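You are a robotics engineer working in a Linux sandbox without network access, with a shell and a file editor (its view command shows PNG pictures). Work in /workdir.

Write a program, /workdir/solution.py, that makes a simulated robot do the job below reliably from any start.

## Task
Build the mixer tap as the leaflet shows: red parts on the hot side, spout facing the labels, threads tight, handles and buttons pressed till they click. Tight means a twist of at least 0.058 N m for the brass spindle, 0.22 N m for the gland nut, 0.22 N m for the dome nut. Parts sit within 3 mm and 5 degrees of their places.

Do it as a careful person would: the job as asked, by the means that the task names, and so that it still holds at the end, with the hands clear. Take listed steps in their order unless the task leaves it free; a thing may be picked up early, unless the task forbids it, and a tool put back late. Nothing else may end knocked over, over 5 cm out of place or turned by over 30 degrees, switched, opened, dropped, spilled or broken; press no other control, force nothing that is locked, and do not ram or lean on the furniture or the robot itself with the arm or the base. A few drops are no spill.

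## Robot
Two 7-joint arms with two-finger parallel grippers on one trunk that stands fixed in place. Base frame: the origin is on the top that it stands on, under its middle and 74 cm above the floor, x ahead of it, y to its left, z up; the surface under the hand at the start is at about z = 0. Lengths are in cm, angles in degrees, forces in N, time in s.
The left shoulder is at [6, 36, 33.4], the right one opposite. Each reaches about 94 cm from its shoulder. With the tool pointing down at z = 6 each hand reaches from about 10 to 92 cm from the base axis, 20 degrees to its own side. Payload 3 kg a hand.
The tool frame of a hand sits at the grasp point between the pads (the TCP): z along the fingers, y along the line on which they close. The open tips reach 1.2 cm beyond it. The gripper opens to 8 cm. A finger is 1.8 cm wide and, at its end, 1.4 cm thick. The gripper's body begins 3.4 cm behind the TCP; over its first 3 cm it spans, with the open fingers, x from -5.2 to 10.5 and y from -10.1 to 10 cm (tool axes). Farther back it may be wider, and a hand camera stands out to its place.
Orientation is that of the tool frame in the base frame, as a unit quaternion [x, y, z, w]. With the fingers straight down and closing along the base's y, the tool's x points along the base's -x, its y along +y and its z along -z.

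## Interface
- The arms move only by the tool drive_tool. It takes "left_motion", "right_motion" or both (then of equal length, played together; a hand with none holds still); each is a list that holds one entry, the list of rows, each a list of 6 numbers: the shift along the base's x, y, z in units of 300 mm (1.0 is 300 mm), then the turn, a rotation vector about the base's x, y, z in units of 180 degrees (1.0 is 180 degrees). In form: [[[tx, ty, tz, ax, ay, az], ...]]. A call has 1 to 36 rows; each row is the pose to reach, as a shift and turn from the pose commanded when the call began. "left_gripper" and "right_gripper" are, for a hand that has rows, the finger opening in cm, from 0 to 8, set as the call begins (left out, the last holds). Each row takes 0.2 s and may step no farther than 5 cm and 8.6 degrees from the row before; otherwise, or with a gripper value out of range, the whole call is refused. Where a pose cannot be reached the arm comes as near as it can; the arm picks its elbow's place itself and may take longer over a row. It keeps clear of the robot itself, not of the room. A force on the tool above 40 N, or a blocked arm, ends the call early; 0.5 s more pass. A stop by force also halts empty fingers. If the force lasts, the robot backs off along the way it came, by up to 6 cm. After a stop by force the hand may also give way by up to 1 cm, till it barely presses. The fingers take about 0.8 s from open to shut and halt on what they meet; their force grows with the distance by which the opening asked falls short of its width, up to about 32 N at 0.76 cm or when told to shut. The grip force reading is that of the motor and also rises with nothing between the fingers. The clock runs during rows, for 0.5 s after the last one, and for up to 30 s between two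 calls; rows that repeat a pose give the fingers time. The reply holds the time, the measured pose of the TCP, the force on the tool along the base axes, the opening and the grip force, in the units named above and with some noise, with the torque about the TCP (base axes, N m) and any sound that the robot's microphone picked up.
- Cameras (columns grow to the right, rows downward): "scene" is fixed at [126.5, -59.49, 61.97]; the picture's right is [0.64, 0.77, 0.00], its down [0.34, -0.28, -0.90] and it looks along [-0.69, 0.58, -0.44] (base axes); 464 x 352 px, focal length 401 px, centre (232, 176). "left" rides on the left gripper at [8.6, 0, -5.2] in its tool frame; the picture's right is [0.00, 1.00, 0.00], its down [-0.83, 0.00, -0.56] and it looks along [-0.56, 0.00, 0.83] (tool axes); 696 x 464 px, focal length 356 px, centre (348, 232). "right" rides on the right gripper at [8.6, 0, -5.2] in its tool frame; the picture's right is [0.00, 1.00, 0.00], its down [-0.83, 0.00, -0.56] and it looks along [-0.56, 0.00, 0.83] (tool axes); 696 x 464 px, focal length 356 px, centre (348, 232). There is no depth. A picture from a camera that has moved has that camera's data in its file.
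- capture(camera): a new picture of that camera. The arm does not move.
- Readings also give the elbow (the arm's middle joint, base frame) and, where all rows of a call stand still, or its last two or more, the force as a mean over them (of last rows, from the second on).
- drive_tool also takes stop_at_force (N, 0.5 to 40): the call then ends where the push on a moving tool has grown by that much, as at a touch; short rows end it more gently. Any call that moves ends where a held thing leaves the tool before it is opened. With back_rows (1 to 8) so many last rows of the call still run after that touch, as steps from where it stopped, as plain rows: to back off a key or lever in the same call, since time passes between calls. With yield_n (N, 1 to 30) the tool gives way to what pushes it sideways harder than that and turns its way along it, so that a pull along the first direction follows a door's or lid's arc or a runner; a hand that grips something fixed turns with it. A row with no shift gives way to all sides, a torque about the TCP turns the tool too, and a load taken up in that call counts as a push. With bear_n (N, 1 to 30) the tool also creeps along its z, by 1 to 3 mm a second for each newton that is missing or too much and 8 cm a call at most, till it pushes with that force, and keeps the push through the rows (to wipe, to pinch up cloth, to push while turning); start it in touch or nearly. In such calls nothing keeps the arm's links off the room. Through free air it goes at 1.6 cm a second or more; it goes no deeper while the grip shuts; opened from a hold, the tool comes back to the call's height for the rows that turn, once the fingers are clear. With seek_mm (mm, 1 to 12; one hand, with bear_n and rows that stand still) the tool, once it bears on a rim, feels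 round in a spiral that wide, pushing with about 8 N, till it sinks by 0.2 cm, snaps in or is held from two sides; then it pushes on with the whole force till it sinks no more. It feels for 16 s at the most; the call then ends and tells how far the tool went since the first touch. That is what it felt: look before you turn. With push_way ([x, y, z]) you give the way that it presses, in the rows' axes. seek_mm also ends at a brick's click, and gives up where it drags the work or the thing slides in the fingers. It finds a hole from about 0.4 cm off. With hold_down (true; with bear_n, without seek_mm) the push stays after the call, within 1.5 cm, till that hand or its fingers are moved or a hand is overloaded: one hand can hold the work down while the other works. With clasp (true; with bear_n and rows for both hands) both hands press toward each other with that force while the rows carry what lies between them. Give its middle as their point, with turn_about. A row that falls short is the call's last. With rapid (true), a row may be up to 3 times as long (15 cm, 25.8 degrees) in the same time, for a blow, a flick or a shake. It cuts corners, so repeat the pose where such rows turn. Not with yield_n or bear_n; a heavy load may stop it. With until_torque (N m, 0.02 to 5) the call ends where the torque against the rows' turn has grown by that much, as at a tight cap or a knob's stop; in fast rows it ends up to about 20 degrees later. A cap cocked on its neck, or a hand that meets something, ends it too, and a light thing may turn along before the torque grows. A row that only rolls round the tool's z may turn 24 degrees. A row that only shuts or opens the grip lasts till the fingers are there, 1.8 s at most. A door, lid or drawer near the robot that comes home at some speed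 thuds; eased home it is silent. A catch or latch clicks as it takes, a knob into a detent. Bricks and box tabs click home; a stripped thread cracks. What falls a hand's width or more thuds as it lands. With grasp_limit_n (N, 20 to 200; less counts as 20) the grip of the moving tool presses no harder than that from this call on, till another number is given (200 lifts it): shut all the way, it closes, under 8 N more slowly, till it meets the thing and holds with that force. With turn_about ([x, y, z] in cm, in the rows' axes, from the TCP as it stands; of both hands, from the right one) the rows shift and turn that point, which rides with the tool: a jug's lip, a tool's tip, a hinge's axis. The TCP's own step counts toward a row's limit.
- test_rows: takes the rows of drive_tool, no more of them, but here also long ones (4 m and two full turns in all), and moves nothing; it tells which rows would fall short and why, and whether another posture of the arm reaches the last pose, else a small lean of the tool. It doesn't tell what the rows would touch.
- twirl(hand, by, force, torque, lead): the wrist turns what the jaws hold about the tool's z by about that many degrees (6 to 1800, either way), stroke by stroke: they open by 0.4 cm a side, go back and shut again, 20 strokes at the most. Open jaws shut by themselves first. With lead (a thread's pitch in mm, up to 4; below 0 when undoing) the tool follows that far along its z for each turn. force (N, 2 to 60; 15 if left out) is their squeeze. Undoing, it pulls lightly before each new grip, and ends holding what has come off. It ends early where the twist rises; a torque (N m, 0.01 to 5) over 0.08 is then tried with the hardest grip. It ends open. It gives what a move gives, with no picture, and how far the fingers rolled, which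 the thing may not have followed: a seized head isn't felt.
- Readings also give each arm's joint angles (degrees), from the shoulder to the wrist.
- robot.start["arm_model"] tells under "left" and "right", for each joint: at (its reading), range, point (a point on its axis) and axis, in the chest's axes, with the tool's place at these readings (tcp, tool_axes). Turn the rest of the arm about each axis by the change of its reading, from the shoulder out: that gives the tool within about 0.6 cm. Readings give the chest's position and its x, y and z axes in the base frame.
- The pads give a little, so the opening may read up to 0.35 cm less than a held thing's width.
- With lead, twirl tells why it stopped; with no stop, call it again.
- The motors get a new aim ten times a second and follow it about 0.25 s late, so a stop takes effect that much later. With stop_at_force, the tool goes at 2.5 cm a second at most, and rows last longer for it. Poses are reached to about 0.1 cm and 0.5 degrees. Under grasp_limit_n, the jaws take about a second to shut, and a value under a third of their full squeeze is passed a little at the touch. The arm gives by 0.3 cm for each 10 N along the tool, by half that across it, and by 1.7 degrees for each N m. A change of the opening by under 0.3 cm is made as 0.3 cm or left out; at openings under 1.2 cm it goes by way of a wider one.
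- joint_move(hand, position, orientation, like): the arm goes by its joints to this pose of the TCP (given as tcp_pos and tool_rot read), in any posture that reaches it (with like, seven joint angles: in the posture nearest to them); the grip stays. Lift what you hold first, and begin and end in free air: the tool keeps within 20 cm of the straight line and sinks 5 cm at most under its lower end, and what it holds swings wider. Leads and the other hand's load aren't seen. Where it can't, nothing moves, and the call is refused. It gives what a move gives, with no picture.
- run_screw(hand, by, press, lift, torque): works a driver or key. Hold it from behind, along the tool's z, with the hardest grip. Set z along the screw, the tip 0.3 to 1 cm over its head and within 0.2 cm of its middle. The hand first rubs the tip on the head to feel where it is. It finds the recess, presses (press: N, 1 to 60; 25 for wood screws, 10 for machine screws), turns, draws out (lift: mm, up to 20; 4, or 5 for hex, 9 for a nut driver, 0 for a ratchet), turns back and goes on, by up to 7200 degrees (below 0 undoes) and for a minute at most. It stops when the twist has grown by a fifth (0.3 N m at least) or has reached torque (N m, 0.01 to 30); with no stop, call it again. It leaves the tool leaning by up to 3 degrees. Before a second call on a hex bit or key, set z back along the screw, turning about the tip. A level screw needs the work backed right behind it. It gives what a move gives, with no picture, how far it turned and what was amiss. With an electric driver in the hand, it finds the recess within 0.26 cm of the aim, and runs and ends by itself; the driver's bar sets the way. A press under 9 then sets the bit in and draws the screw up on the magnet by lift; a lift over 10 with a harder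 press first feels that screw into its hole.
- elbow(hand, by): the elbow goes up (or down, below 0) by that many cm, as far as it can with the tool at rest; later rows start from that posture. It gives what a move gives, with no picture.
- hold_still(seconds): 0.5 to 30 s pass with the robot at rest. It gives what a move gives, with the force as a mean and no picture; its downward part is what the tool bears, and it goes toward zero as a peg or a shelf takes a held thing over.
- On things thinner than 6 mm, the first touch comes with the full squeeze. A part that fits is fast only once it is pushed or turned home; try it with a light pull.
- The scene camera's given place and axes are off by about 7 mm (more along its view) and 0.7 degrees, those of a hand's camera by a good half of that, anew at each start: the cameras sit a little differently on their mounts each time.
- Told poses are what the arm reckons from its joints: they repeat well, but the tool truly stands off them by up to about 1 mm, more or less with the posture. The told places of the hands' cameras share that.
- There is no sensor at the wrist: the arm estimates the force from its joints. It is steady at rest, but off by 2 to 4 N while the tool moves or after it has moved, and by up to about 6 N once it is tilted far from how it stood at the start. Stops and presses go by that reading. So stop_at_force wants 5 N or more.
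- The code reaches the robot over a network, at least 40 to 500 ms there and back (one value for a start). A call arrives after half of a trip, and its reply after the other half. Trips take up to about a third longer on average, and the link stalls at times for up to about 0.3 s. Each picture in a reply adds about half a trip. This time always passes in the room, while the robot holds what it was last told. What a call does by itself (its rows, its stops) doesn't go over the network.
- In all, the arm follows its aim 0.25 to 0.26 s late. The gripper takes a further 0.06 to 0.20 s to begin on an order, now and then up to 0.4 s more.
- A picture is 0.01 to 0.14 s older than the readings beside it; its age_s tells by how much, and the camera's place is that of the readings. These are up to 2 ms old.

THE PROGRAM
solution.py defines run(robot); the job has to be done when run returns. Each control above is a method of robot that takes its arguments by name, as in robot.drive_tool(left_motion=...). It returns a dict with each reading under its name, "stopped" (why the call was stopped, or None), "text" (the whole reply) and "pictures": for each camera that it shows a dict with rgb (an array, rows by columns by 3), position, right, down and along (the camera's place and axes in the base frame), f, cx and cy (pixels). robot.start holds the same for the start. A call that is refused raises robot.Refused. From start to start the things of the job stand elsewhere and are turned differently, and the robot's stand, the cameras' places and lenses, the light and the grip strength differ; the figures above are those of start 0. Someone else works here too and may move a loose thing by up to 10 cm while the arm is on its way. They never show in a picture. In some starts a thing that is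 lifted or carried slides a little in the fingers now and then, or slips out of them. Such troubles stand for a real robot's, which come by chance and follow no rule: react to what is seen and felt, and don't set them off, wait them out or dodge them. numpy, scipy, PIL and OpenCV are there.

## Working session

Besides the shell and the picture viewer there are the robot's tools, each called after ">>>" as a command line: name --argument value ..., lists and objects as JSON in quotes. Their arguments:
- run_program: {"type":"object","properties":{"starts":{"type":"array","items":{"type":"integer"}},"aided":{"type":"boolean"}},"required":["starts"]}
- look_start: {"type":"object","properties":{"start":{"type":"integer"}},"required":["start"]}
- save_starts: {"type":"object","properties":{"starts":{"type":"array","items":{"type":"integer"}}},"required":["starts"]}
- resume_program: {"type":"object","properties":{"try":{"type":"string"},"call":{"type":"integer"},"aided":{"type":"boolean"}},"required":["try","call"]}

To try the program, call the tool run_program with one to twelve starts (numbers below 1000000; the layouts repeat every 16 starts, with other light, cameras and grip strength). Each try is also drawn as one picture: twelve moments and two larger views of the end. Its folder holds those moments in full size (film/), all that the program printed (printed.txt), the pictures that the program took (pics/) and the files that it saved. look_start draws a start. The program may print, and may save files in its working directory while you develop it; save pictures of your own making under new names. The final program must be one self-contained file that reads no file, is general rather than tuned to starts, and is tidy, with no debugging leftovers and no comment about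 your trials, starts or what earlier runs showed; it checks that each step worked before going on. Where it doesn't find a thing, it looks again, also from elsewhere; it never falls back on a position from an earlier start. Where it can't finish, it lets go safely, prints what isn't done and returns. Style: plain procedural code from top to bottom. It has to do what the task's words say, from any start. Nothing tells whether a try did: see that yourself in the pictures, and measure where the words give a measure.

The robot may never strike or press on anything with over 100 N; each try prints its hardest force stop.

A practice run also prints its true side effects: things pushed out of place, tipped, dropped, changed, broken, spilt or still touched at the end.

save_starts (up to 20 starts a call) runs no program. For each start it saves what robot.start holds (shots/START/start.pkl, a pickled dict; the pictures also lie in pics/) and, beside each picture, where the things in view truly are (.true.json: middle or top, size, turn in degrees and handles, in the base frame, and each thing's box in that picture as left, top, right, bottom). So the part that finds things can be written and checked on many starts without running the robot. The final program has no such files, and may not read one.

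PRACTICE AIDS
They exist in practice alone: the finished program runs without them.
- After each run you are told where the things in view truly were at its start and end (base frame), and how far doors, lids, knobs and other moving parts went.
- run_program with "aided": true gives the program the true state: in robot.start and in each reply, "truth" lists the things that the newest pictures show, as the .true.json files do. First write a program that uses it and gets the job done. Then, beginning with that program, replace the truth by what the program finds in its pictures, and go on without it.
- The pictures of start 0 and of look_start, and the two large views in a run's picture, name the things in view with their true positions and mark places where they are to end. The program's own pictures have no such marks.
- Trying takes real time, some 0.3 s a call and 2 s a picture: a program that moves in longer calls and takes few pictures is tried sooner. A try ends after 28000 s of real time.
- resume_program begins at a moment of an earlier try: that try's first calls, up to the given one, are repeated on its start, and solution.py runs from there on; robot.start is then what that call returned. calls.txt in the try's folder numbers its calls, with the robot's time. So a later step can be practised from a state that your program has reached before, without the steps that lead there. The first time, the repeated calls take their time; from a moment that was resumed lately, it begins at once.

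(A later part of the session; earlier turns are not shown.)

```bash
cd /workdir && ls && wc -l src/*.py && cat build.sh && cat src/a_head.py src/b_motion.py
```

```text
__pycache__
build.sh
dev
pics
runs
shots
solution.py
src
start0
v
   86 src/a_head.py
  144 src/b_motion.py
  240 src/c_vision.py
  200 src/d_scene.py
  147 src/e_clear.py
  119 src/f_look.py
  186 src/g_handle.py
  217 src/h_steps.py
 1339 total
#!/bin/sh
# usage: build.sh [extra files appended after the program]
cd /workdir && cat src/[a-z]_*.py "$@" > solution.py && python -m py_compile solution.py && wc -l solution.py
"""Builds the mixer tap: finds the parts with the hand cameras and fits them in the leaflet's order.

Lengths are in cm, angles in degrees, forces in N. A pose is a position p and a rotation matrix R.
A part's p is the middle of its foot, and the last column of its R points from the foot to the top.
"""
import cv2
import numpy as np
from scipy.optimize import least_squares
from scipy.spatial.transform import Rotation

UP = np.array([0.0, 0.0, 1.0])
SIDE = {"left": 1, "right": -1}
OTHER = {"left": "right", "right": "left"}
SHOULDER = np.array([6.0, 36.0])
WRIST_MIDDLE = -52
TIP = 1.2

# The hand camera in the tool frame.
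MOUNT = np.array([8.635, 0.0, -5.205])
MOUNT_AXES = Rotation.from_euler("zy", [90, -34.22], degrees=True).as_matrix()

# Heights of what things rest on, and the places on the tap body: its x axis points to the labels.
TABLE, MAT, BOARD, BAR, RIM, POST = 0.0, 0.9, 2.3, 5.7, 7.9, 10.8
SITES = {"hot": np.array([0, -10.15, 0]), "cold": np.array([0, 10.15, 0]), "post": np.zeros(3)}

# For each kind of part:
#   outline  its cross-section as (radius, height) corners, clockwise
#   grip     the height of the TCP over its foot     width    what the jaws read on it
#   entered  its foot is lower once it has found its way in
#   seat     the height of its foot when it is fitted
#   probe    the jaws' opening for feeling its top
#   clear    how well its edges show in a good picture
#   perch    how high over the mat a ring rests on its stand
#   thread   the lead in mm, the turns, and the torques in N m to run it down and to tighten it
VALVE = dict(outline=[(0, 3.2), (0.25, 3.2), (0.25, 0.58), (0.6, 0.58), (0.6, 0.48), (0.94, 0.48), (0.94, 0), (0, 0)],
             grip=3.55, width=0.46, squeeze=20, entered=7.0, seat=5.5, probe=0, clear=0.67)
BUTTON = dict(outline=[(0, 1.55), (0.44, 1.51), (0.76, 1.42), (1.09, 1.28), (1.09, 0.55), (0.66, 0.55), (0.66, 0),
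                       (0, 0)],
              grip=1.85, width=2.1, squeeze=200, entered=13.4, seat=12.73, probe=0, clear=0.75)
KINDS = {
    "seal": dict(outline=[(1.15, 0.5), (1.78, 0.5), (1.78, 0), (1.15, 0)], colour="grey",
                 grip=0.6, width=3.17, squeeze=200, entered=10.4, seat=5.7, probe=2.5, clear=0.87, perch=1.05),
    "handle": dict(outline=[(0.72, 3.4), (1.78, 3.4), (2.3, 2.8), (2.3, 0.85), (1.55, 0), (0.72, 0)], colour="grey",
                   grip=2.3, width=4.7, squeeze=200, entered=11.3, seat=9.9, probe=1.6, clear=0.56),
    "gland nut": dict(outline=[(0.65, 2.2), (1.4, 2.2), (1.82, 1.87), (1.82, 0), (1.36, 0), (1.36, 1.8), (0.65, 1.8)],
                      colour="grey", grip=1.9, width=3.6, squeeze=200, entered=7.75, seat=7.0, probe=1.6,
                      clear=0.6, thread=(1.7, 3.0, 0.26, 0.32)),
    "spout": dict(outline=[(1.12, 3.75), (1.77, 3.75), (1.77, 0), (1.12, 0)], colour="grey",
                  grip=4.1, width=3.49, squeeze=200, entered=6.6, seat=6.2, probe=2.4, clear=0.5),
    "dome nut": dict(outline=[(0, 2.0), (0.6, 1.93), (1.1, 1.72), (1.5, 1.4), (1.76, 1.1), (1.76, 0), (0.7, 0),
                              (0.7, 1.2), (0, 1.2)],
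                     colour="grey", grip=1.35, width=3.5, squeeze=200, entered=11.0, seat=9.9, probe=0,
                     clear=0.55, thread=(1.5, 5.6, 0.26, 0.32)),
    "spindle": dict(outline=[(0, 5.8), (0.49, 5.8), (0.49, 4.7), (0.55, 4.7), (0.55, 1.55), (0.92, 1.55), (0.92, 0),
                             (0, 0)],
                    colour="brass", grip=5.2, width=1.09, squeeze=200, entered=7.5, seat=6.2, probe=0,
                    clear=0.6, thread=(3.0, 2.9, 0.075, 0.09)),
    "washer": dict(outline=[(0.65, 0.2), (1.22, 0.2), (1.22, 0), (0.65, 0)], colour="brass",
                   grip=0.6, width=2.39, squeeze=20, entered=11.4, seat=7.9, probe=1.4, clear=0.72, perch=1.2),
    "packing": dict(outline=[(0.64, 0.8), (0.85, 0.8), (1.18, 0.15), (1.18, 0), (0.64, 0)], colour="black",
                    grip=0.7, width=2.29, squeeze=20, entered=11.4, seat=8.1, probe=1.3, clear=0.8, perch=1.0),
    "red valve": dict(VALVE, colour="red"),
    "black valve": dict(VALVE, colour="black"),
    "red button": dict(BUTTON, colour="red"),
    "blue button": dict(BUTTON, colour="blue"),
}
COLOURS = ["other", "red", "blue", "brass", "black", "grey"]

# The leaflet's order.
STEPS = [("red valve", "hot"), ("black valve", "cold"), ("spindle", "hot"), ("spindle", "cold"),
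         ("washer", "hot"), ("washer", "cold"), ("packing", "hot"), ("packing", "cold"),
         ("gland nut", "hot"), ("gland nut", "cold"), ("seal", "post"), ("spout", "post"), ("dome nut", "post"),
         ("handle", "hot"), ("handle", "cold"), ("red button", "hot"), ("blue button", "cold")]

now = {}      # the latest readings
aim = {}      # hand: the pose last commanded
bias = {}     # hand: how far its camera's told place lies off the told TCP
mounts = {}   # hand: the measured turn and shift of its camera on the mount
body = {}     # hand: the pose of the tap body as this hand sees it
leaflet = {}  # the middle of its foot and the way it faces
parts = []    # the parts found so far: kind, pose, and whether they are loose, fitted or in which hand
bumps = []    # places where the fingertips met something that was not on the map
stands = []   # the tops of the pins that rings were taken from
heard = []    # the replies that told of a click


# ---------------------------------------------------------------- moving

class Trouble(Exception):
    """A step did not work out."""


def unit(v):
    v = np.asarray(v, float)
    return v / (np.linalg.norm(v, axis=-1, keepdims=True) + 1e-12)


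def turn(axis, degrees):
    return Rotation.from_rotvec(unit(axis) * degrees, degrees=True).as_matrix()


def angle(a, b):
    return np.degrees(np.arccos(np.clip(unit(a) @ unit(b), -1, 1)))


def heading(v):
    return np.degrees(np.arctan2(v[1], v[0]))


def wrap(degrees):
    return (degrees + 180) % 360 - 180


def swing(a, b):
    """The shortest rotation that takes direction a to direction b."""
    axis = np.cross(a, b)
    return turn(axis if np.linalg.norm(axis) > 1e-9 else [1, 0, 0], angle(a, b))


def down(yaw=0.0, lean=0.0):
    """Fingers down, camera looking toward yaw; a positive lean raises the camera's side."""
    return turn(UP, yaw) @ turn([0, 1, 0], lean + 180)


def tcp(hand):
    return np.array(now[hand + "_tcp_pos"], float)


def tool(hand):
    return Rotation.from_quat(now[hand + "_tool_rot"]).as_matrix()


def gap(hand):
    return now[hand + "_finger_gap"]


def note(reply):
    now.clear()
    now.update(reply)
    if "snap" in reply["text"] or "click" in reply["text"]:
        heard.append(reply["t"])
    return reply


def resync(hand):
    aim[hand] = (tcp(hand), tool(hand))


def wrist_angle(hand, p, R):
    """Roughly what the last joint reads at this pose, on the branch in the middle of its range."""
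    flat = swing(R[:, 2], -UP) @ R
    side = SIDE[hand]
    reach = heading(p[:2] - SHOULDER * [1, side])
    return wrap(side * (heading(-flat[:, 0]) - reach) - WRIST_MIDDLE) + WRIST_MIDDLE


def path(hand, start, goal, step):
    """Poses a row apart from start to goal; the wrist rolls the way that its range allows."""
    (p0, R0), (p1, R1) = start, goal
    flat0, flat1 = swing(R0[:, 2], -UP) @ R0, swing(R1[:, 2], -UP) @ R1
    roll = wrap(heading(flat1[:, 0]) - heading(flat0[:, 0]))
    side = SIDE[hand]
    sweep = wrap(heading(p1[:2] - SHOULDER * [1, side]) - heading(p0[:2] - SHOULDER * [1, side]))
    wanted = side * (wrist_angle(hand, p1, R1) - wrist_angle(hand, p0, R0)) + sweep
    if abs(roll) > 20:
        roll += 360 * round((wanted - roll) / 360)
    lean = angle(R0[:, 2], R1[:, 2])
    count = int(max(1, np.ceil(np.linalg.norm(p1 - p0) / step), np.ceil(np.hypot(roll, lean) / 8.0)))
    while True:
        poses = [(p0 + (p1 - p0) * s, swing(-UP, R0[:, 2] * (1 - s) + R1[:, 2] * s) @ turn(UP, roll * s) @ flat0)
                 for s in np.arange(count + 1) / count]
        steps = [Rotation.from_matrix(a[1] @ b[1].T).magnitude() for a, b in zip(poses, poses[1:])]
        if np.degrees(max(steps)) < 8.5:
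            return poses[1:]
        count += 1


def play(robot, poses, grips=None, **options):
    """Plays rows of poses ({hand: [(position, rotation)]}); False if that ended early."""
    count = max(len(rows) for rows in poses.values())
    poses = {hand: rows + rows[-1:] * (count - len(rows)) for hand, rows in poses.items()}
    for first in range(0, count, 20):
        call = dict(options)
        for hand, rows in poses.items():
            p0, R0 = aim[hand]
            call[hand + "_motion"] = [[
                [*((p - p0) / 30), *(Rotation.from_matrix(R @ R0.T).as_rotvec() / np.pi)]
                for p, R in rows[first:first + 20]]]
            if grips and grips.get(hand) is not None:
                call[hand + "_gripper"] = float(np.clip(grips[hand], 0, 8))
        reply = note(robot.drive_tool(**call))
        done = not reply["stopped"] and "out of reach" not in reply["text"]
        for hand, rows in poses.items():
            p, R = rows[first:first + 20][-1]
            if not done or "bear_n" in options:
                way = unit(p - aim[hand][0]) if np.linalg.norm(p - aim[hand][0]) > 1e-6 else R[:, 2]
                p = p + way * ((tcp(hand) - p) @ way)
            lag, twist = tcp(hand) - p, Rotation.from_matrix(tool(hand) @ R.T).as_rotvec()
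            if done and np.linalg.norm(now[hand + "_force"]) > 7:
                aim[hand] = (p, R)
            elif np.linalg.norm(lag) > 0.3 or np.linalg.norm(twist) > 0.02:
                resync(hand)
            else:
                aim[hand] = (p + 0.2 * lag, Rotation.from_rotvec(0.2 * twist).as_matrix() @ R)
        if not done:
            return False
    return True


def route(hand, goals, step=4.8):
    poses = [aim[hand]]
    for p, R in goals:
        poses += path(hand, poses[-1], (np.asarray(p, float), poses[-1][1] if R is None else R), step)
    return poses[1:]


def move(robot, hand, p, R=None, grip=None, step=4.8, **options):
    return play(robot, {hand: route(hand, [(p, R)], step)}, {hand: grip}, **options)


def shift(robot, hand, by, grip=None, step=4.8, **options):
    return move(robot, hand, aim[hand][0] + by, None, grip, step, **options)


def jaws(robot, hand, opening, force=200):
    play(robot, {hand: [aim[hand]]}, {hand: opening}, grasp_limit_n=force)
    return gap(hand)
```

```bash
cd /workdir && cat src/c_vision.py src/d_scene.py
```

```text
# ---------------------------------------------------------------- shapes

def solid(outline, origin=(0, 0, 0), frame=np.eye(3), rims=True):
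    """A solid of revolution, with the points on its rims and faces that pictures are compared at."""
    corners = np.array(outline, float)
    sides = np.roll(corners, -1, 0) - corners
    normals = unit(sides[:, ::-1] * [-1, 1])
    rim, face = [np.zeros((0, 13))], []
    for (r, h), side, normal, before in zip(corners, sides, normals, np.roll(normals, 1, 0)):
        if rims and r > 0 and before[0] * normal[1] - before[1] * normal[0] < 0:
            a = np.linspace(0, 360, int(60 * r), endpoint=False)
            rim.append(np.c_[ring(r, h, a), ring(1, 0, a + 90), ring(*normal, a), ring(*before, a),
                             np.full(len(a), normal @ before < 0.85)])
        a = np.arange(0, 360, 30)
        middle = (r, h) + side / 2
        face.append(np.c_[ring(*middle, a), ring(*normal, a) * middle[0] * np.linalg.norm(side)])
    section = cv2.fillPoly(np.zeros((600, 150), np.uint8), [np.int32(np.round(corners * 50))], 1)
    section = cv2.erode(section, np.ones((3, 3)))
    section[[0, -1]] = 0
    return dict(corners=corners, sides=sides, rim=np.vstack(rim), face=np.vstack(face), section=section,
                origin=np.array(origin, float), frame=frame)


def ring(r, h, degrees):
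    a = np.radians(degrees)
    return np.c_[r * np.cos(a), r * np.sin(a), h + 0 * a]


def unhidden(piece, points, eye):
    rays = points[:, None] + unit(eye - points)[:, None] * np.arange(0.08, 4.5, 0.08)[:, None]
    r = np.minimum(np.hypot(rays[..., 0], rays[..., 1]) * 50 + 0.5, 149).astype(int)
    return ~piece["section"][np.clip(rays[..., 2] * 50 + 0.5, 0, 599).astype(int), r].any(1)


def contour(shape, eye):
    """Points and tangents of the edges that show from the eye, in the shape's own frame."""
    found = []
    for piece in shape:
        e = (eye - piece["origin"]) @ piece["frame"]
        rim = piece["rim"]
        rays = e - rim[:, :3]
        grazing = (rays * rim[:, 6:9]).sum(1) * (rays * rim[:, 9:12]).sum(1) < 0
        rows = [rim[grazing | (rim[:, 12] > 0), :6]]
        for (r, h), (dr, dh) in zip(piece["corners"], piece["sides"]):
            cosine = (r + dr / dh * (e[2] - h)) / np.hypot(e[0], e[1]) if dh < -0.25 else 1
            if abs(cosine) < 1:
                s = np.arange(0.05, -dh, 0.1) / -dh
                for sign in (1, -1):
                    a = heading(e) + sign * np.degrees(np.arccos(cosine)) + 0 * s
                    rows.append(np.c_[ring(r + dr * s, h + dh * s, a), unit(ring(dr, dh, a))])
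        rows = np.vstack(rows)
        rows = rows[unhidden(piece, rows[:, :3], e)]
        found.append(np.c_[rows[:, :3] @ piece["frame"].T + piece["origin"], rows[:, 3:] @ piece["frame"].T])
    found = np.vstack(found)
    return found[:, :3], found[:, 3:]


def surface(shape, eye):
    """Points on the shape's faces that show from the eye, with their apparent areas."""
    found = []
    for piece in shape:
        e, face = (eye - piece["origin"]) @ piece["frame"], piece["face"]
        area = (unit(e - face[:, :3]) * face[:, 3:]).sum(1)
        keep = (area > 0) & unhidden(piece, face[:, :3], e)
        found.append(np.c_[face[keep, :3] @ piece["frame"].T + piece["origin"], area[keep]])
    found = np.vstack(found)
    return found[:, :3], found[:, 3]


def add_shapes():
    for kind in KINDS.values():
        kind["shape"] = [solid(kind["outline"])]
        kind["radius"], kind["height"] = np.max(kind["outline"], 0)
    tube = [(0, 8.8)] + [(0.77, h) for h in np.linspace(8.8, 0, 5)] + [(0, 0)]
    outlet = [(0.8, 1.35), (1.05, 1.35), (1.05, 0), (0.8, 0)]
    KINDS["spout"]["shape"] += [solid(tube, (2.4, 0, 1.72), turn([0, 1, 0], 80), False), solid(outlet, (13.5, 0, 0.7))]


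def body_shape():
    bore = [(1.05, 1.3), (1.36, 1.3), (1.36, 0), (1.05, 0)]
    post = [(0, 5.1), (0.69, 5.1), (0.69, 3.85), (1.08, 3.85), (1.08, 0), (0, 0)]
    return [solid(bore, SITES[site] + UP * 6.5) for site in ("hot", "cold")] + [solid(post, UP * 5.6)]


# ---------------------------------------------------------------- pictures

def camera_pose(picture):
    """The tool's pose as the picture tells it."""
    axes = Rotation.from_matrix(np.c_[picture["right"], picture["down"], picture["along"]]).as_matrix()
    R = axes @ MOUNT_AXES.T
    return np.array(picture["position"], float) - R @ MOUNT, R


def edge_map(rgb, blur):
    """The direction of the edge at each pixel, as a double angle, with a length of up to 1."""
    soft = cv2.GaussianBlur(rgb, (0, 0), blur)
    light = cv2.GaussianBlur(rgb.mean(2), (0, 0), 4 * blur)[..., None] + 25
    gx, gy = (cv2.Sobel(soft, cv2.CV_32F, *d, scale=blur / 8) / light for d in ((1, 0), (0, 1)))
    xx, xy, yy = (gx * gx).sum(2), (gx * gy).sum(2), (gy * gy).sum(2)
    return np.dstack([xx - yy, 2 * xy]) / (xx + yy + 0.06 ** 2)[..., None]


def colour_map(rgb):
    """The index in COLOURS of each pixel."""
    hue, saturation, value = cv2.split(cv2.cvtColor(cv2.GaussianBlur(rgb, (0, 0), 0.8), cv2.COLOR_RGB2HSV))
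    around = cv2.blur(value, (71, 71))
    green = (hue > 80) & (hue < 190) & (saturation > 0.1)
    glaring = (abs(hue - 57) < 11) & (saturation > 0.2) & (value > 1.1 * around)
    tests = [(abs(wrap(hue + 4)) < 13) & (saturation > 0.35) & (value > 30),
             (abs(hue - 217) < 22) & (saturation > 0.35) & (value > 30),
             (abs(hue - 45) < 13) & (saturation > 0.55) & (value > 0.4 * around) | glaring,
             (value < 0.45 * around) & ~(green & (saturation > 0.3) & (value > 20)),
             (saturation < 0.3) & ~green | (abs(hue - 47) < 13) & (saturation < 0.45)]
    return np.select(tests, [1, 2, 3, 4, 5]).astype(np.uint8)


def view_of(hand, picture, distance):
    """Prepares a picture of things that lie about that far from the camera."""
    p, R = camera_pose(picture)
    rgb = np.float32(picture["rgb"])
    view = dict(hand=hand, p=p - bias[hand], R=R, f=picture["f"], rgb=rgb, colours=colour_map(rgb),
                centre=np.array([picture["cx"], picture["cy"]]) - 0.5, free=np.zeros(rgb.shape[:2], np.uint8),
                edges=edge_map(rgb, 1.0), broad=edge_map(rgb, 0.12 * picture["f"] / distance))
    view["free"][3:-3, 3:-3] = 1
    for side in (1, -1):
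        finger = np.array([(x, side * (gap(hand) / 2 + y), z) for x in (-1.0, 1.0)
                           for y, z in ((-0.05, 1.3), (1.5, 1.3), (-0.05, -1), (0.4, -3.4), (3, -3.4))])
        cv2.fillConvexPoly(view["free"], cv2.convexHull(np.int32(project(view, finger @ R.T + view["p"]))), 0)
    return view


def look(robot, hand, distance):
    return view_of(hand, robot.capture(camera=hand)["pictures"][hand], distance)


def eye_of(view):
    return view["p"] + view["R"] @ (MOUNT + mounts[view["hand"]][3:])


def project(view, points):
    roll = Rotation.from_rotvec(mounts[view["hand"]][:3], degrees=True).as_matrix()
    q = (points - eye_of(view)) @ (view["R"] @ MOUNT_AXES @ roll)
    return q[..., :2] / np.maximum(q[..., 2:], 0.5) * view["f"] + view["centre"]


def sample(image, pixels):
    mode = cv2.INTER_NEAREST if image.dtype == np.uint8 else cv2.INTER_LINEAR
    return cv2.remap(image, np.float32(pixels), None, mode)


def seen_contour(view, shape, p, R, thin=1):
    """The contour's points in the shape's frame, their pixels and the normals there."""
    points, tangents = (a[::thin] for a in contour(shape, (eye_of(view) - p) @ R))
    pixels = project(view, points @ R.T + p)
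    along = unit(project(view, (points + 0.01 * tangents) @ R.T + p) - pixels)
    return points, pixels, along[:, ::-1] * [1, -1]


def showing(views, p, count=4):
    """The views that show this place best."""
    views = [v for v in views if sample(v["free"], project(v, p[None, None]))[0, 0]]
    return sorted(views, key=lambda v: np.linalg.norm(project(v, p) - v["centre"]))[:count]


# ---------------------------------------------------------------- matching shapes to pictures

def match(views, shape, colour, p, R, shifts=None):
    """How well edges and colour agree with the shape at this pose (0 to 1 each), or at each shift from it."""
    edges, thin = ("edges", 1) if shifts is None else ("broad", 3)
    shifts = np.zeros((1, 3)) if shifts is None else shifts
    sums = np.zeros((4, len(shifts)))
    for view in views:
        points, _, normals = seen_contour(view, shape, p, R, thin)
        pixels = project(view, points @ R.T + p + shifts[:, None])
        free = sample(view["free"], pixels)
        double = np.c_[normals[:, 0] ** 2 - normals[:, 1] ** 2, 2 * normals[:, 0] * normals[:, 1]]
        sums[0] += (np.einsum("snk,nk->sn", sample(view[edges], pixels), double) * free).mean(1)
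        sums[1] += free.mean(1)
        if colour:
            points, area = surface(shape, (eye_of(view) - p) @ R)
            pixels = project(view, points @ R.T + p + shifts[:, None])
            weight = sample(view["free"], pixels) * area / area.sum()
            sums[2] += (weight * (sample(view["colours"], pixels) == COLOURS.index(colour))).sum(1)
            sums[3] += weight.sum(1)
    hidden = 0.4 * (len(views) - sums[1])
    return (sums[0] + 0.15 * hidden) / (sums[1] + hidden), sums[2] / np.maximum(sums[3], 0.6)


def grid(reach, pitch, heights):
    steps = np.arange(-reach, reach + 0.01, pitch)
    return np.stack(np.meshgrid(steps, steps, heights), -1).reshape(-1, 3)


def nearest_edges(view, pixels, normals, reach):
    """The edge found within reach pixels along each normal, and how clear it is."""
    steps = np.arange(-reach - 1, reach + 1.01, 0.5)
    line = sample(view["rgb"], pixels[:, None] + normals[:, None] * steps[:, None])
    slope = np.linalg.norm(line[:, 2:] - line[:, :-2], axis=2) / (line.mean((1, 2))[:, None] + 25)
    slope = cv2.GaussianBlur(slope, (5, 1), 1.0)
    before, here, after, steps = slope[:, :-2], slope[:, 1:-1], slope[:, 2:], steps[2:-2]
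    merit = (here >= before) * (here > after) * np.minimum(here, 0.4) * np.exp(-1.5 * (steps / reach) ** 2)
    best = np.arange(len(pixels)), merit.argmax(1)
    bend = np.minimum(before - 2 * here + after, -1e-6)
    offset = steps[best[1]] + 0.25 * np.clip((before - after) / bend, -1, 1)[best]
    clear = np.clip((here[best] - 0.04) / 0.15, 0, 1) * (merit[best] > 0) * sample(view["free"], pixels[None])[0]
    return pixels + normals * offset[:, None], clear


def fit(views, shape, p, R, doubt, pivot, reaches=(6, 4, 3, 2), axes=np.eye(3)):
    """Moves a pose till its contours lie on the edges in the views.

    doubt: how far it may shift along and turn about the axes; six more numbers free the camera's mount too.
    """
    doubt = np.array(doubt, float)
    hand = views[0]["hand"]
    mount = mounts[hand].copy()

    def pose(x):
        x = x * doubt
        if len(x) > 6:
            mounts[hand] = mount + x[6:]
        spin = Rotation.from_rotvec(axes @ x[3:6], degrees=True).as_matrix()
        return pivot + spin @ (p - pivot) + axes @ x[:3], spin @ R

    def misfit(x, marks):
        q, Q = pose(x)
        gaps = [clear * ((project(view, points @ Q.T + q) - edge) * normals).sum(1)
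                for view, points, normals, edge, clear in marks]
        return np.concatenate(gaps + [x])

    x = np.zeros(len(doubt))
    for reach in reaches:
        marks = []
        for view in views:
            points, pixels, normals = seen_contour(view, shape, *pose(x))
            marks.append((view, points, normals, *nearest_edges(view, pixels, normals, reach)))
        x = least_squares(misfit, x, args=(marks,), loss="cauchy", f_scale=reach / 4, max_nfev=8).x
    return pose(x)


# ---------------------------------------------------------------- finding things

def level_plane(level):
    """The cells of a map of the table, 4 to the cm, as points at this level."""
    x, y = np.meshgrid(np.arange(400) / 4, np.arange(640) / 4 - 80)
    return np.dstack([x, y, level + 0 * x])


def spots(views, colour, size, level, count, within=1):
    """The places at this level where most edges of this colour show; long straight edges count little."""
    plane = level_plane(level)
    found, seen = np.zeros((2, *plane.shape[:2]), np.float32)
    for view in views:
        pixels = project(view, plane)
        free = sample(view["free"], pixels)
        coloured = free * (sample(view["colours"], pixels) == COLOURS.index(colour))
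        edges = sample(view["broad"], pixels) * coloured[..., None]
        blurred = cv2.GaussianBlur(np.dstack([edges, np.linalg.norm(edges, axis=2), free]), (0, 0), 4 * size)
        found += blurred[..., 2] - 0.85 * np.linalg.norm(blurred[..., :2], axis=2)
        seen += blurred[..., 3]
    density = found / np.maximum(seen, 1) * within
    places = []
    while len(places) < count and density.max() > 0.005:
        row, column = np.unravel_index(density.argmax(), density.shape)
        places.append(plane[row, column])
        cv2.circle(density, (int(column), int(row)), int(10 * size), 0, -1)
    return places


def find_body(views):
    """The rough pose of the tap body, from its red and blue labels and its rims."""
    shape, shifts, best = body_shape(), grid(1.8, 0.2, [-0.4, 0, 0.4]), (0.2, None)
    for red in spots(views, "red", 1.5, BOARD, 5):
        for blue in spots(views, "blue", 1.5, BOARD, 4):
            if abs(np.linalg.norm(blue - red) - 20.3) < 2.5:
                for twist in (-4, -2, 0, 2, 4):
                    R = turn(UP, heading(blue - red) - 90 + twist)
                    p = (red + blue) / 2 - R @ [3.8, 0, BOARD]
                    near = showing(views, p + UP * RIM, 2)
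                    scores = np.array([match([view], shape, None, p, R, shifts)[0] for view in near])
                    if near and scores.max(1).mean() > best[0]:
                        best = scores.max(1).mean(), (p + shifts[scores.argmax(1)].mean(0) * [1, 1, 0], R)
    return best[1]


def calibrate(hand, views, p, R):
    """Measures the camera's seat on its mount and the body's pose together; False if they do not agree."""
    shape, shifts = body_shape(), grid(2.0, 0.125, [-0.6, -0.3, 0, 0.3, 0.6])
    marks = np.array([SITES["hot"] + UP * RIM, SITES["cold"] + UP * RIM, UP * POST])
    mounts[hand] = np.zeros(6)
    seen = [project(view, marks @ R.T + p + shifts[match([view], shape, None, p, R, shifts)[0].argmax()])
            for view in views]

    def misfit(x):
        mounts[hand] = x[3:] * 0.4
        placed = marks @ (turn(UP, x[2]) @ R).T + p + [x[0], x[1], 0]
        return np.concatenate([(project(view, placed) - pixels).ravel() for view, pixels in zip(views, seen)] + [x])

    x = least_squares(misfit, least_squares(misfit, np.zeros(9), loss="soft_l1").x, loss="cauchy", f_scale=2).x
    misfit(x)
    p, R = p + [x[0], x[1], 0], turn(UP, x[2]) @ R
    body[hand] = fit(views, shape, p, R, [0.5, 0.5, 0.02, 0.02, 0.02, 2] + [0.4] * 6, p + UP * RIM, (5, 4, 3, 2, 2))
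    return match(views, shape, None, *body[hand])[0][0] > 0.4


def find_leaflet(views):
    """Finds the leaflet's foot: a line 42 cm long with paper behind it and bare table before it."""
    plane = level_plane(TABLE)
    paper, seen = np.zeros((2, *plane.shape[:2]), np.float32)
    for view in views:
        pixels = project(view, plane)
        rgb, free = sample(view["rgb"], pixels), sample(view["free"], pixels)
        paper += free * (0.35 - np.clip((rgb[..., 0] - rgb[..., 2]) / (rgb.max(2) + 10), 0, 0.4))
        seen += free
    paper = cv2.GaussianBlur(paper / np.maximum(seen, 1), (0, 0), 1.5)
    feet = np.stack(np.meshgrid(np.arange(24, 40, 0.5), np.arange(-36, 36.0)), -1).reshape(-1, 1, 2)
    best = -np.inf
    for yaw in np.arange(-20, 20.1, 1.5):
        front, along = turn(UP, yaw)[:2, :2].T
        line = feet + np.arange(-20.5, 21)[:, None] * along
        behind, before = (sample(paper, (line + d * front + [0, 80]) * 4) for d in (-0.7, 0.7))
        scores = (behind - before).mean(1)
        if scores.max() > best:
            best = scores.max()
            leaflet.update(foot=np.append(feet[scores.argmax(), 0], TABLE), R=turn(UP, yaw))
    return best > 0.08


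def middle(part):
    return part["p"] + part["R"][:, 2] * KINDS[part["kind"]]["height"] / 2


def depth_below(kind, R):
    """How far a part in this attitude reaches below its foot."""
    r, h = np.transpose(KINDS[kind]["outline"])
    return np.max(r * np.hypot(R[2, 0], R[2, 1]) - h * R[2, 2])


def attitudes(kind):
    """The ways a part may rest, from the likely to the unlikely: its rotations, and whether it rests squarely."""
    def tipped(tilt, pitch):
        return [turn(UP, yaw) @ turn([0, 1, 0], tilt) for yaw in range(0, 360, pitch)]
    if kind == "spout":
        return [([R @ turn([1, 0, 0], roll) for roll in rolls for R in tipped(3, 5)], False)
                for rolls in ((0,), (20, -20), (85, -85))]
    if kind == "spindle":
        return [(tipped(96, 12), True), (tipped(84, 12) + tipped(96, 12) + tipped(108, 12), False), ([np.eye(3)], True)]
    ways = [([np.eye(3)], True), (tipped(22, 45), False)]
    if kind in ("washer", "seal"):
        return ways + [(tipped(55, 30), False)]
    if "valve" in kind:
        return ways + [(tipped(104, 12), False)]
    return ways + [(tipped(180, 360), True), (tipped(55, 30) + tipped(90, 20) + tipped(155, 60), False)]


def refined(views, kind, p, R, square=False):
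    """The best reading near this pose, with a score for how well the views bear it out: about 1 where it is plain."""
    spec = KINDS[kind]
    doubt = [0.5, 0.5, 0.001, 0.001, 0.001, 6] if square else [0.5, 0.5, 0.2, 6, 6, 6]
    p, R = fit(views, spec["shape"], p, R, doubt, middle(dict(kind=kind, p=p, R=R)), (3, 2, 2))
    edges, colour = match(views, spec["shape"], spec["colour"], p, R)
    return dict(kind=kind, p=p, R=R, state="loose", score=(edges[0] + min(colour[0] - 0.5, 0) * 0.8) / spec["clear"])


def evidence(views, part, square, chart):
    """Grows with the score and the length of the edges that back it; less where nothing accounts for the pose."""
    kind, points, upright = part["kind"], bulk(part), part["R"][2, 2]
    if square:
        odd = 0.3 * (np.mean(points[:, 2] < height_at(fixture_map(), points) - 0.2) > 0.12) + 0.05 * (upright < -0.9)
    elif kind == "spout" or np.ptp(height_at(widened(chart, 0.25), points)) > 0:
        odd = 0.07
    else:
        odd = 0.07 if abs(upright) < 0.7 and kind != "spindle" else 0.3
    length = np.mean([len(contour(KINDS[kind]["shape"], (eye_of(view) - part["p"]) @ part["R"])[0]) for view in views])
    return (part["score"] - odd - 0.4) * length


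def try_spot(views, chart, kind, spot, rotations, square, lifts=(-0.45, 0, 0.45)):
    """The best reading of what lies at the spot as a part of this kind; lifts are heights over the ground."""
    spec, best, ground = KINDS[kind], (-np.inf,), fixture_map()
    views = showing(views, spot, 3)
    if not views:
        return None

    def places(spot, reach):
        points = grid(reach, 0.25, list({0, spec.get("perch", 0)}) if square else lifts) + spot * [1, 1, 0]
        return points + height_at(ground, points)[:, None] * UP

    points = places(spot, 1.5)
    if kind == "spout" and rotations[0][2, 2] > 0.5:
        points = places(spot, 2.0)
        hubs = match(views, spec["shape"][:1], None, points.mean(0), np.eye(3), points - points.mean(0))[0]
        if hubs.max() < 0.25:
            return None
        points = places(points[hubs.argmax()], 0.75)
    for R in rotations:
        feet = points - R[:, 2] * spec["height"] / 2 * [1, 1, 0] + UP * depth_below(kind, R)
        edges, colour = match(views, spec["shape"], spec["colour"], feet.mean(0), R, feet - feet.mean(0))
        scores = edges + 0.3 * colour
        if scores.max() > best[0]:
            best = scores.max(), feet[scores.argmax()], R
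    part = refined(views, kind, *best[1:], square)
    return dict(part, evidence=evidence(views, part, square, chart))


def on_body(hand, offset):
    p, R = body[hand]
    return p + R @ offset


def mask_out(views, pieces):
    """Leaves what these clouds of points cover out of all further matching."""
    for view in views:
        for piece in pieces:
            hull = cv2.convexHull(np.int32(project(view, piece)))
            cv2.polylines(cv2.fillConvexPoly(view["free"], hull, 0), [hull], True, 0, 3)


def missing(kind):
    return sum(name == kind for name, _ in STEPS) - sum(part["kind"] == kind for part in parts)


def find_parts(views):
    """Adds the missing parts that the views show: first in their likely attitudes, and the plainest kinds last."""
    x, y, _ = np.moveaxis((level_plane(0) - body["right"][0]) @ body["right"][1], -1, 0)
    area = (abs(x - 4) < 24) & (abs(y) < 50) & (leaflet_map() < 3)
    mask_out(views, uprights() + [piece for part in parts for piece in pieces_of(part)])
    for tier, enough in ((0, 0.75), (1, 0.75), (2, 0.75), (3, 0.75), (0, 0.62), (1, 0.62)):
        for kind, spec in KINDS.items():
            if not missing(kind) or tier >= len(attitudes(kind)):
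                continue
            chart = obstacle_map()
            readings = [try_spot(views, chart, kind, spot, *attitudes(kind)[tier])
                        for spot in spots(views, spec["colour"], 0.9, fixture_map() + 1.3, 24, area)]
            for part in sorted(filter(None, readings), key=lambda part: -part["score"]):
                alone = all(np.linalg.norm(middle(part) - middle(other)) > 1.5 for other in parts)
                if missing(kind) and part["score"] > enough and alone:
                    parts.append(part)
                    mask_out(views, pieces_of(part))
```

```bash
cd /workdir && cat src/e_clear.py src/f_look.py
```

```text
# ---------------------------------------------------------------- keeping clear

def block(xs, ys, zs):
    """Points that fill a box."""
    spans = [np.linspace(a, b, int(abs(b - a) / 1.4) + 2) for a, b in (xs, ys, zs)]
    return np.stack(np.meshgrid(*spans), -1).reshape(-1, 3)


def hand_points(opening):
    """The fingers, palm, camera and wrist in the tool frame, all but the fingertips a little oversize."""
    finger = np.vstack([block((-0.9, 0.9), (0, 1.4), (-0.9, TIP)), block((-1, 1), (0.4, 2.9), (-3.4, -2.6))])
    finger = finger + [0, opening / 2, 0]
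    return np.vstack([finger, finger * [1, -1, 1], block((-2.1, 2.1), (-10.2, 10.2), (-3.2, -3.1)),
                      block((7.4, 10.6), (-1.5, 1.5), (-4.1, -4.0)), block((-5.3, 7.4), (-1.6, 1.6), (-4.8, -4.7)),
                      ring(6, -9, np.arange(0, 360, 20)), ring(9, -18, np.arange(0, 360, 20))])


def bulk(part):
    """Points on the part's outside, in the frame that its pose is given in."""
    corners = np.array(KINDS[part["kind"]]["outline"])
    points = [ring(r, h, np.arange(0, 360, 30)) for r, h in corners]
    if part["kind"] == "spout":
        points += [block((u, u + 1), (-0.8, 0.8), (0.7 + u / 5.7, 2.3 + u / 5.7)) for u in range(2, 12)]
        points += [block((12, 14.6), (-1, 1), (0.7, 4.2))]
    return np.vstack(points) @ part["R"].T + part["p"]


def pieces_of(part):
    """The part's bulk in convex pieces."""
    points = bulk(part)
    if part["kind"] != "spout":
        return [points]
    reach = (points - part["p"]) @ part["R"][:, 0]
    return [points[(reach > a) & (reach < b)] for a, b in ((-2, 1.9), (1.9, 3.1), (2.9, 7.1), (6.9, 12.1), (11.9, 15))]


def uprights():
    """Points on the two bosses and the post that stand on the tap's bar."""
    return [np.vstack([ring(radius, z, np.arange(0, 360, 30)) for z in (BAR, top)]) + on_body("right", SITES[site])
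            for site, radius, top in (("hot", 1.4, RIM), ("cold", 1.4, RIM), ("post", 1.1, POST))]


def cells(points):
    """Where points lie on a map of the table, 4 cells to the cm."""
    return np.int32(np.round((points[..., :2] - [0, -80]) * 4))


def stamp(chart, points):
    layer = cv2.fillConvexPoly(np.zeros_like(chart), cv2.convexHull(cells(points)), float(points[:, 2].max()))
    np.maximum(chart, layer, out=chart)


def height_at(chart, points):
    x, y = np.moveaxis(cells(points), -1, 0)
    return chart[np.clip(y, 0, chart.shape[0] - 1), np.clip(x, 0, chart.shape[1] - 1)]


def fixture_map():
    """How high the mat, the board with its rails and the tap's bar stand."""
    chart = np.zeros((640, 400), np.float32)
    p, R = body["right"][0] * [1, 1, 0], turn(UP, heading(body["right"][1][:, 0]))
    for xs, ys, top in (((-11, 21), (-38, 38), MAT), ((-6, 6), (-5.6, 5.6), BOARD), ((-4.9, 4.9), (-14.8, 14.8), BOARD),
                        ((-2.3, 2.3), (-12.3, 12.3), BAR)):
        stamp(chart, block(xs, ys, (top, top)) @ R.T + p)
    return chart


def leaflet_map():
    ahead, beside, _ = np.moveaxis((level_plane(TABLE) - leaflet["foot"]) @ leaflet["R"], -1, 0)
    return np.float32(np.clip((0.5 - ahead) * 2.1, 0, 28) * (abs(beside) < 22))


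def obstacle_map(skip=None):
    """How high everything stands, but for the part to skip and those in the hands."""
    chart = fixture_map()
    standing = [part for part in parts if part is not skip and part["state"] not in SIDE]
    for piece in uprights() + [piece for part in standing for piece in pieces_of(part)]:
        stamp(chart, piece)
    for radius, tops in ((0.4, bumps), (0.8, stands)):
        for top in tops:
            stamp(chart, ring(radius, 0, np.arange(0, 360, 60)) + top)
    return np.maximum(chart, leaflet_map())


def widened(chart, margin):
    return cv2.dilate(chart, cv2.getStructuringElement(cv2.MORPH_ELLIPSE, (int(8 * margin) + 1,) * 2))


def intrusion(chart, points, poses):
    """For each pose, how deep the points would reach into what stands on the map."""
    placed = points @ np.array([R.T for _, R in poses]) + np.array([p for p, _ in poses])[:, None]
    return (height_at(chart, placed) - placed[..., 2]).max(1)


def crowding(chart, points, poses):
    """A cost for each pose: 0 with room to spare, over 10 where it would touch something."""
    return sum(weight * np.clip(intrusion(widened(chart, margin), points, poses) * 5, 0, 1)
               for margin, weight in ((0, 20), (0.25, 5), (0.5, 2), (1, 1), (1.75, 0.5)))


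def strain(hand, p, R):
    """A cost that grows as the pose nears the limits of the arm."""
    reach = np.linalg.norm((p - 21 * R[:, 2])[:2] - SHOULDER * [1, SIDE[hand]])
    twist = abs(wrist_angle(hand, p, R) - WRIST_MIDDLE)
    return 2 * max(0, reach - 76) + max(0, 27 - reach) + max(0, twist - 145) / 2


def held(hand):
    return next((part for part in parts if part["state"] == hand), None)


def travel(robot, hand, p, R, grip=None):
    """Goes to a pose over whatever is in the way, no higher than it has to."""
    part = held(hand)
    points = np.vstack([hand_points(max(gap(hand), grip or 0))] + ([bulk(part)] if part else []))
    chart = widened(obstacle_map(), 1.75)
    for _ in range(4):
        p0, R0 = aim[hand]
        for height in np.arange(min(p0[2], p[2]), 40):
            start, end = (p0 + UP * max(0, height - p0[2]), R0), (p + UP * max(0, height - p[2]), R)
            if intrusion(chart, points, [start] + path(hand, start, end, 1.5)).max() < -1.2:
                break
        goals = [start] * 2 * int(height > p0[2]) + [end] * 2 * int(height > p[2]) + [(p, R)]
        if play(robot, {hand: route(hand, goals, 3.5 if part else 4.8)}, {hand: grip}):
            return
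        if "left the tool" not in str(now["stopped"]):
            break
        check_grip(hand)
    raise Trouble("the %s hand did not get to its place" % hand)


def park(robot, hand):
    p = np.array([46.0, 47 * SIDE[hand], 30])
    if np.linalg.norm(aim[hand][0] - p) > 2:
        travel(robot, hand, p, down())


def free_place(hand):
    """A roomy place on the mat, on this hand's side."""
    chart = obstacle_map()
    chart[chart < MAT] = BOARD
    room = np.minimum(cv2.distanceTransform(np.uint8(chart < 1.5), cv2.DIST_L2, 5) / 4,
                      cv2.distanceTransform(np.uint8(chart < 5), cv2.DIST_L2, 5) / 4 - 7)
    places = np.array([on_body(hand, (x, y * SIDE[hand], MAT)) for x in range(-4, 13) for y in range(18, 35)])
    return places[height_at(room, places).argmax()]


# ---------------------------------------------------------------- looking about

def look_pose(target, yaw, lean, distance):
    R = down(yaw, lean)
    return target - R @ (MOUNT + distance * MOUNT_AXES[:, 2]), R


def survey(robot, sweep):
    """Pictures of the whole work area from both hands; each further sweep looks from other places."""
    dx, dy = ((0, 0), (-2, 6), (-1, -5))[sweep % 3]
    views = []
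    for x, y, lean in ((42, -43, 34), (52, -43, 26), (64, -43, 15), (64, -19, 15), (52, -19, 26), (42, -19, 34)):
        eyes = dict(right=np.array([x + dx, y + dy, 31]), left=np.array([x + dx, y + dy + 48, 31]))
        play(robot, {hand: route(hand, [look_pose(eyes[hand], 0, lean, 0)]) for hand in SIDE}, dict(left=8, right=8))
        views += [look(robot, hand, 29) for hand in SIDE]
    return views


def measure_body(robot, hand, p, R):
    """Looks at the tap body from all round, closely and from afar, to calibrate this hand's camera on it."""
    yaw, half = heading(R[:, 0]), -90 * SIDE[hand]
    views = []
    for site, spin, lean, distance in (("post", 0, 30, 22), ("hot", 0, 0, 15), ("cold", 0, 0, 15),
                                       ("post", half, 0, 17), ("cold", 2 * half, 0, 15), ("hot", 2 * half, 0, 15),
                                       ("post", 2 * half, 20, 21)):
        travel(robot, hand, *look_pose(p + R @ SITES[site] + UP * (RIM + 0.5), yaw + spin, lean, distance), 8)
        views.append(look(robot, hand, distance))
    return calibrate(hand, views, p, R)


def get_bearings(robot):
    """Finds the tap body, the leaflet and the parts."""
    for hand in SIDE:
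        resync(hand)
        bias[hand] = camera_pose(robot.start["pictures"][hand])[0] - tcp(hand)
    for sweep in range(3):
        mounts.update(left=np.zeros(6), right=np.zeros(6))
        views = survey(robot, sweep)
        rough = find_body(views)
        if rough is None or not find_leaflet(views):
            continue
        body.update(left=rough, right=rough)
        for hand in ("right", "left"):
            park(robot, OTHER[hand])
            if not measure_body(robot, hand, *rough):
                break
        else:
            find_leaflet(views)
            return find_parts(views)
    raise Trouble("the tap body and the leaflet were not made out")


def still_there(views, part):
    views = showing(views, middle(part), 3)
    return views and refined(views, part["kind"], part["p"], part["R"])["score"] > 0.65


def search(robot, kind):
    """Looks over the table anew, till a loose part of this kind shows."""
    for sweep in range(1, 4):
        for hand in SIDE:
            park(robot, hand)
        views = survey(robot, sweep)
        parts[:] = [part for part in parts if part["state"] == "fitted" or still_there(views, part)]
        find_parts(views)
        if any(part["kind"] == kind and part["state"] == "loose" for part in parts):
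            return
    raise Trouble("no %s is to be seen" % kind)


def close_views(robot, hand, part, yaw):
    """Two slanting pictures of the part from near by and from different sides, ending about at this yaw."""
    spout = part["kind"] == "spout"
    target = middle(part) + part["R"][:, 0] * 5 * spout
    options = [(yaw + spin, lean, distance + 5 * spout) for spin in range(-180, 180, 30)
               for lean in (0, 14, 28) for distance in (17, 21, 26)]
    poses = [look_pose(target, *option) for option in options]
    sights = np.array([-R @ MOUNT_AXES[:, 2] for _, R in poses])
    rays = target + sights[:, None] * np.arange(2, 16, 0.5)[:, None]
    hidden = (height_at(widened(obstacle_map(part), 1), rays) > rays[..., 2]).any(1)
    costs = 8 * hidden + 20 * (intrusion(widened(obstacle_map(), 1.75), hand_points(8), poses) > -1.2)
    costs = costs + [strain(hand, *pose) + lean / 10 + distance / 6 for pose, (_, lean, distance) in zip(poses, options)]
    detour = np.array([abs(wrap(spin - yaw)) / 90 for spin, _, _ in options])
    apart = np.degrees(np.arccos(np.clip(sights @ sights.T, -1, 1)))
    pairs = (costs + detour / 2)[:, None] + (costs + detour) + np.maximum(0, 46 - apart) / 4
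    views = []
    for k in np.unravel_index(pairs.argmin(), pairs.shape):
        travel(robot, hand, *poses[k], 8)
        views.append(look(robot, hand, options[k][2]))
    return views


def best_reading(views, part):
    """The pose that fits the views best, of all ways to rest near the part's last place; None if none fits."""
    kind, spot, chart = part["kind"], middle(part), obstacle_map(part)
    lift = part["p"][2] - depth_below(kind, part["R"]) - height_at(fixture_map(), spot)
    readings = [try_spot(views, chart, kind, spot, *attitude) for attitude in attitudes(kind)]
    readings.append(try_spot(views, chart, kind, spot, [part["R"]], False, lift + np.arange(-0.75, 0.8, 0.25)))
    readings = [reading for reading in readings if reading and reading["score"] > 0.58]
    return max(readings, key=lambda reading: reading["evidence"], default=None)


def locate(robot, hand, part, yaw):
    """Measures the part's pose from near by; False if it is not where it was."""
    reading = best_reading(close_views(robot, hand, part, yaw), part)
    part.update(reading or {})
    return bool(reading)


def look_in_hand(robot, hand):
    """Checks that the part sits between the fingers as it was taken, and allows for its sliding along them."""
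    part = held(hand)
    view = look(robot, hand, 11)
    P, Q = view["p"], view["R"]
    slides = np.arange(-0.4, 1.01, 0.05)
    scores = match([view], KINDS[part["kind"]]["shape"], None, P + Q @ part["p"], Q @ part["R"], slides[:, None] * Q[:, 2])[0]
    now["dev"] = (scores[8], scores.max(), slides[scores.argmax()])
```

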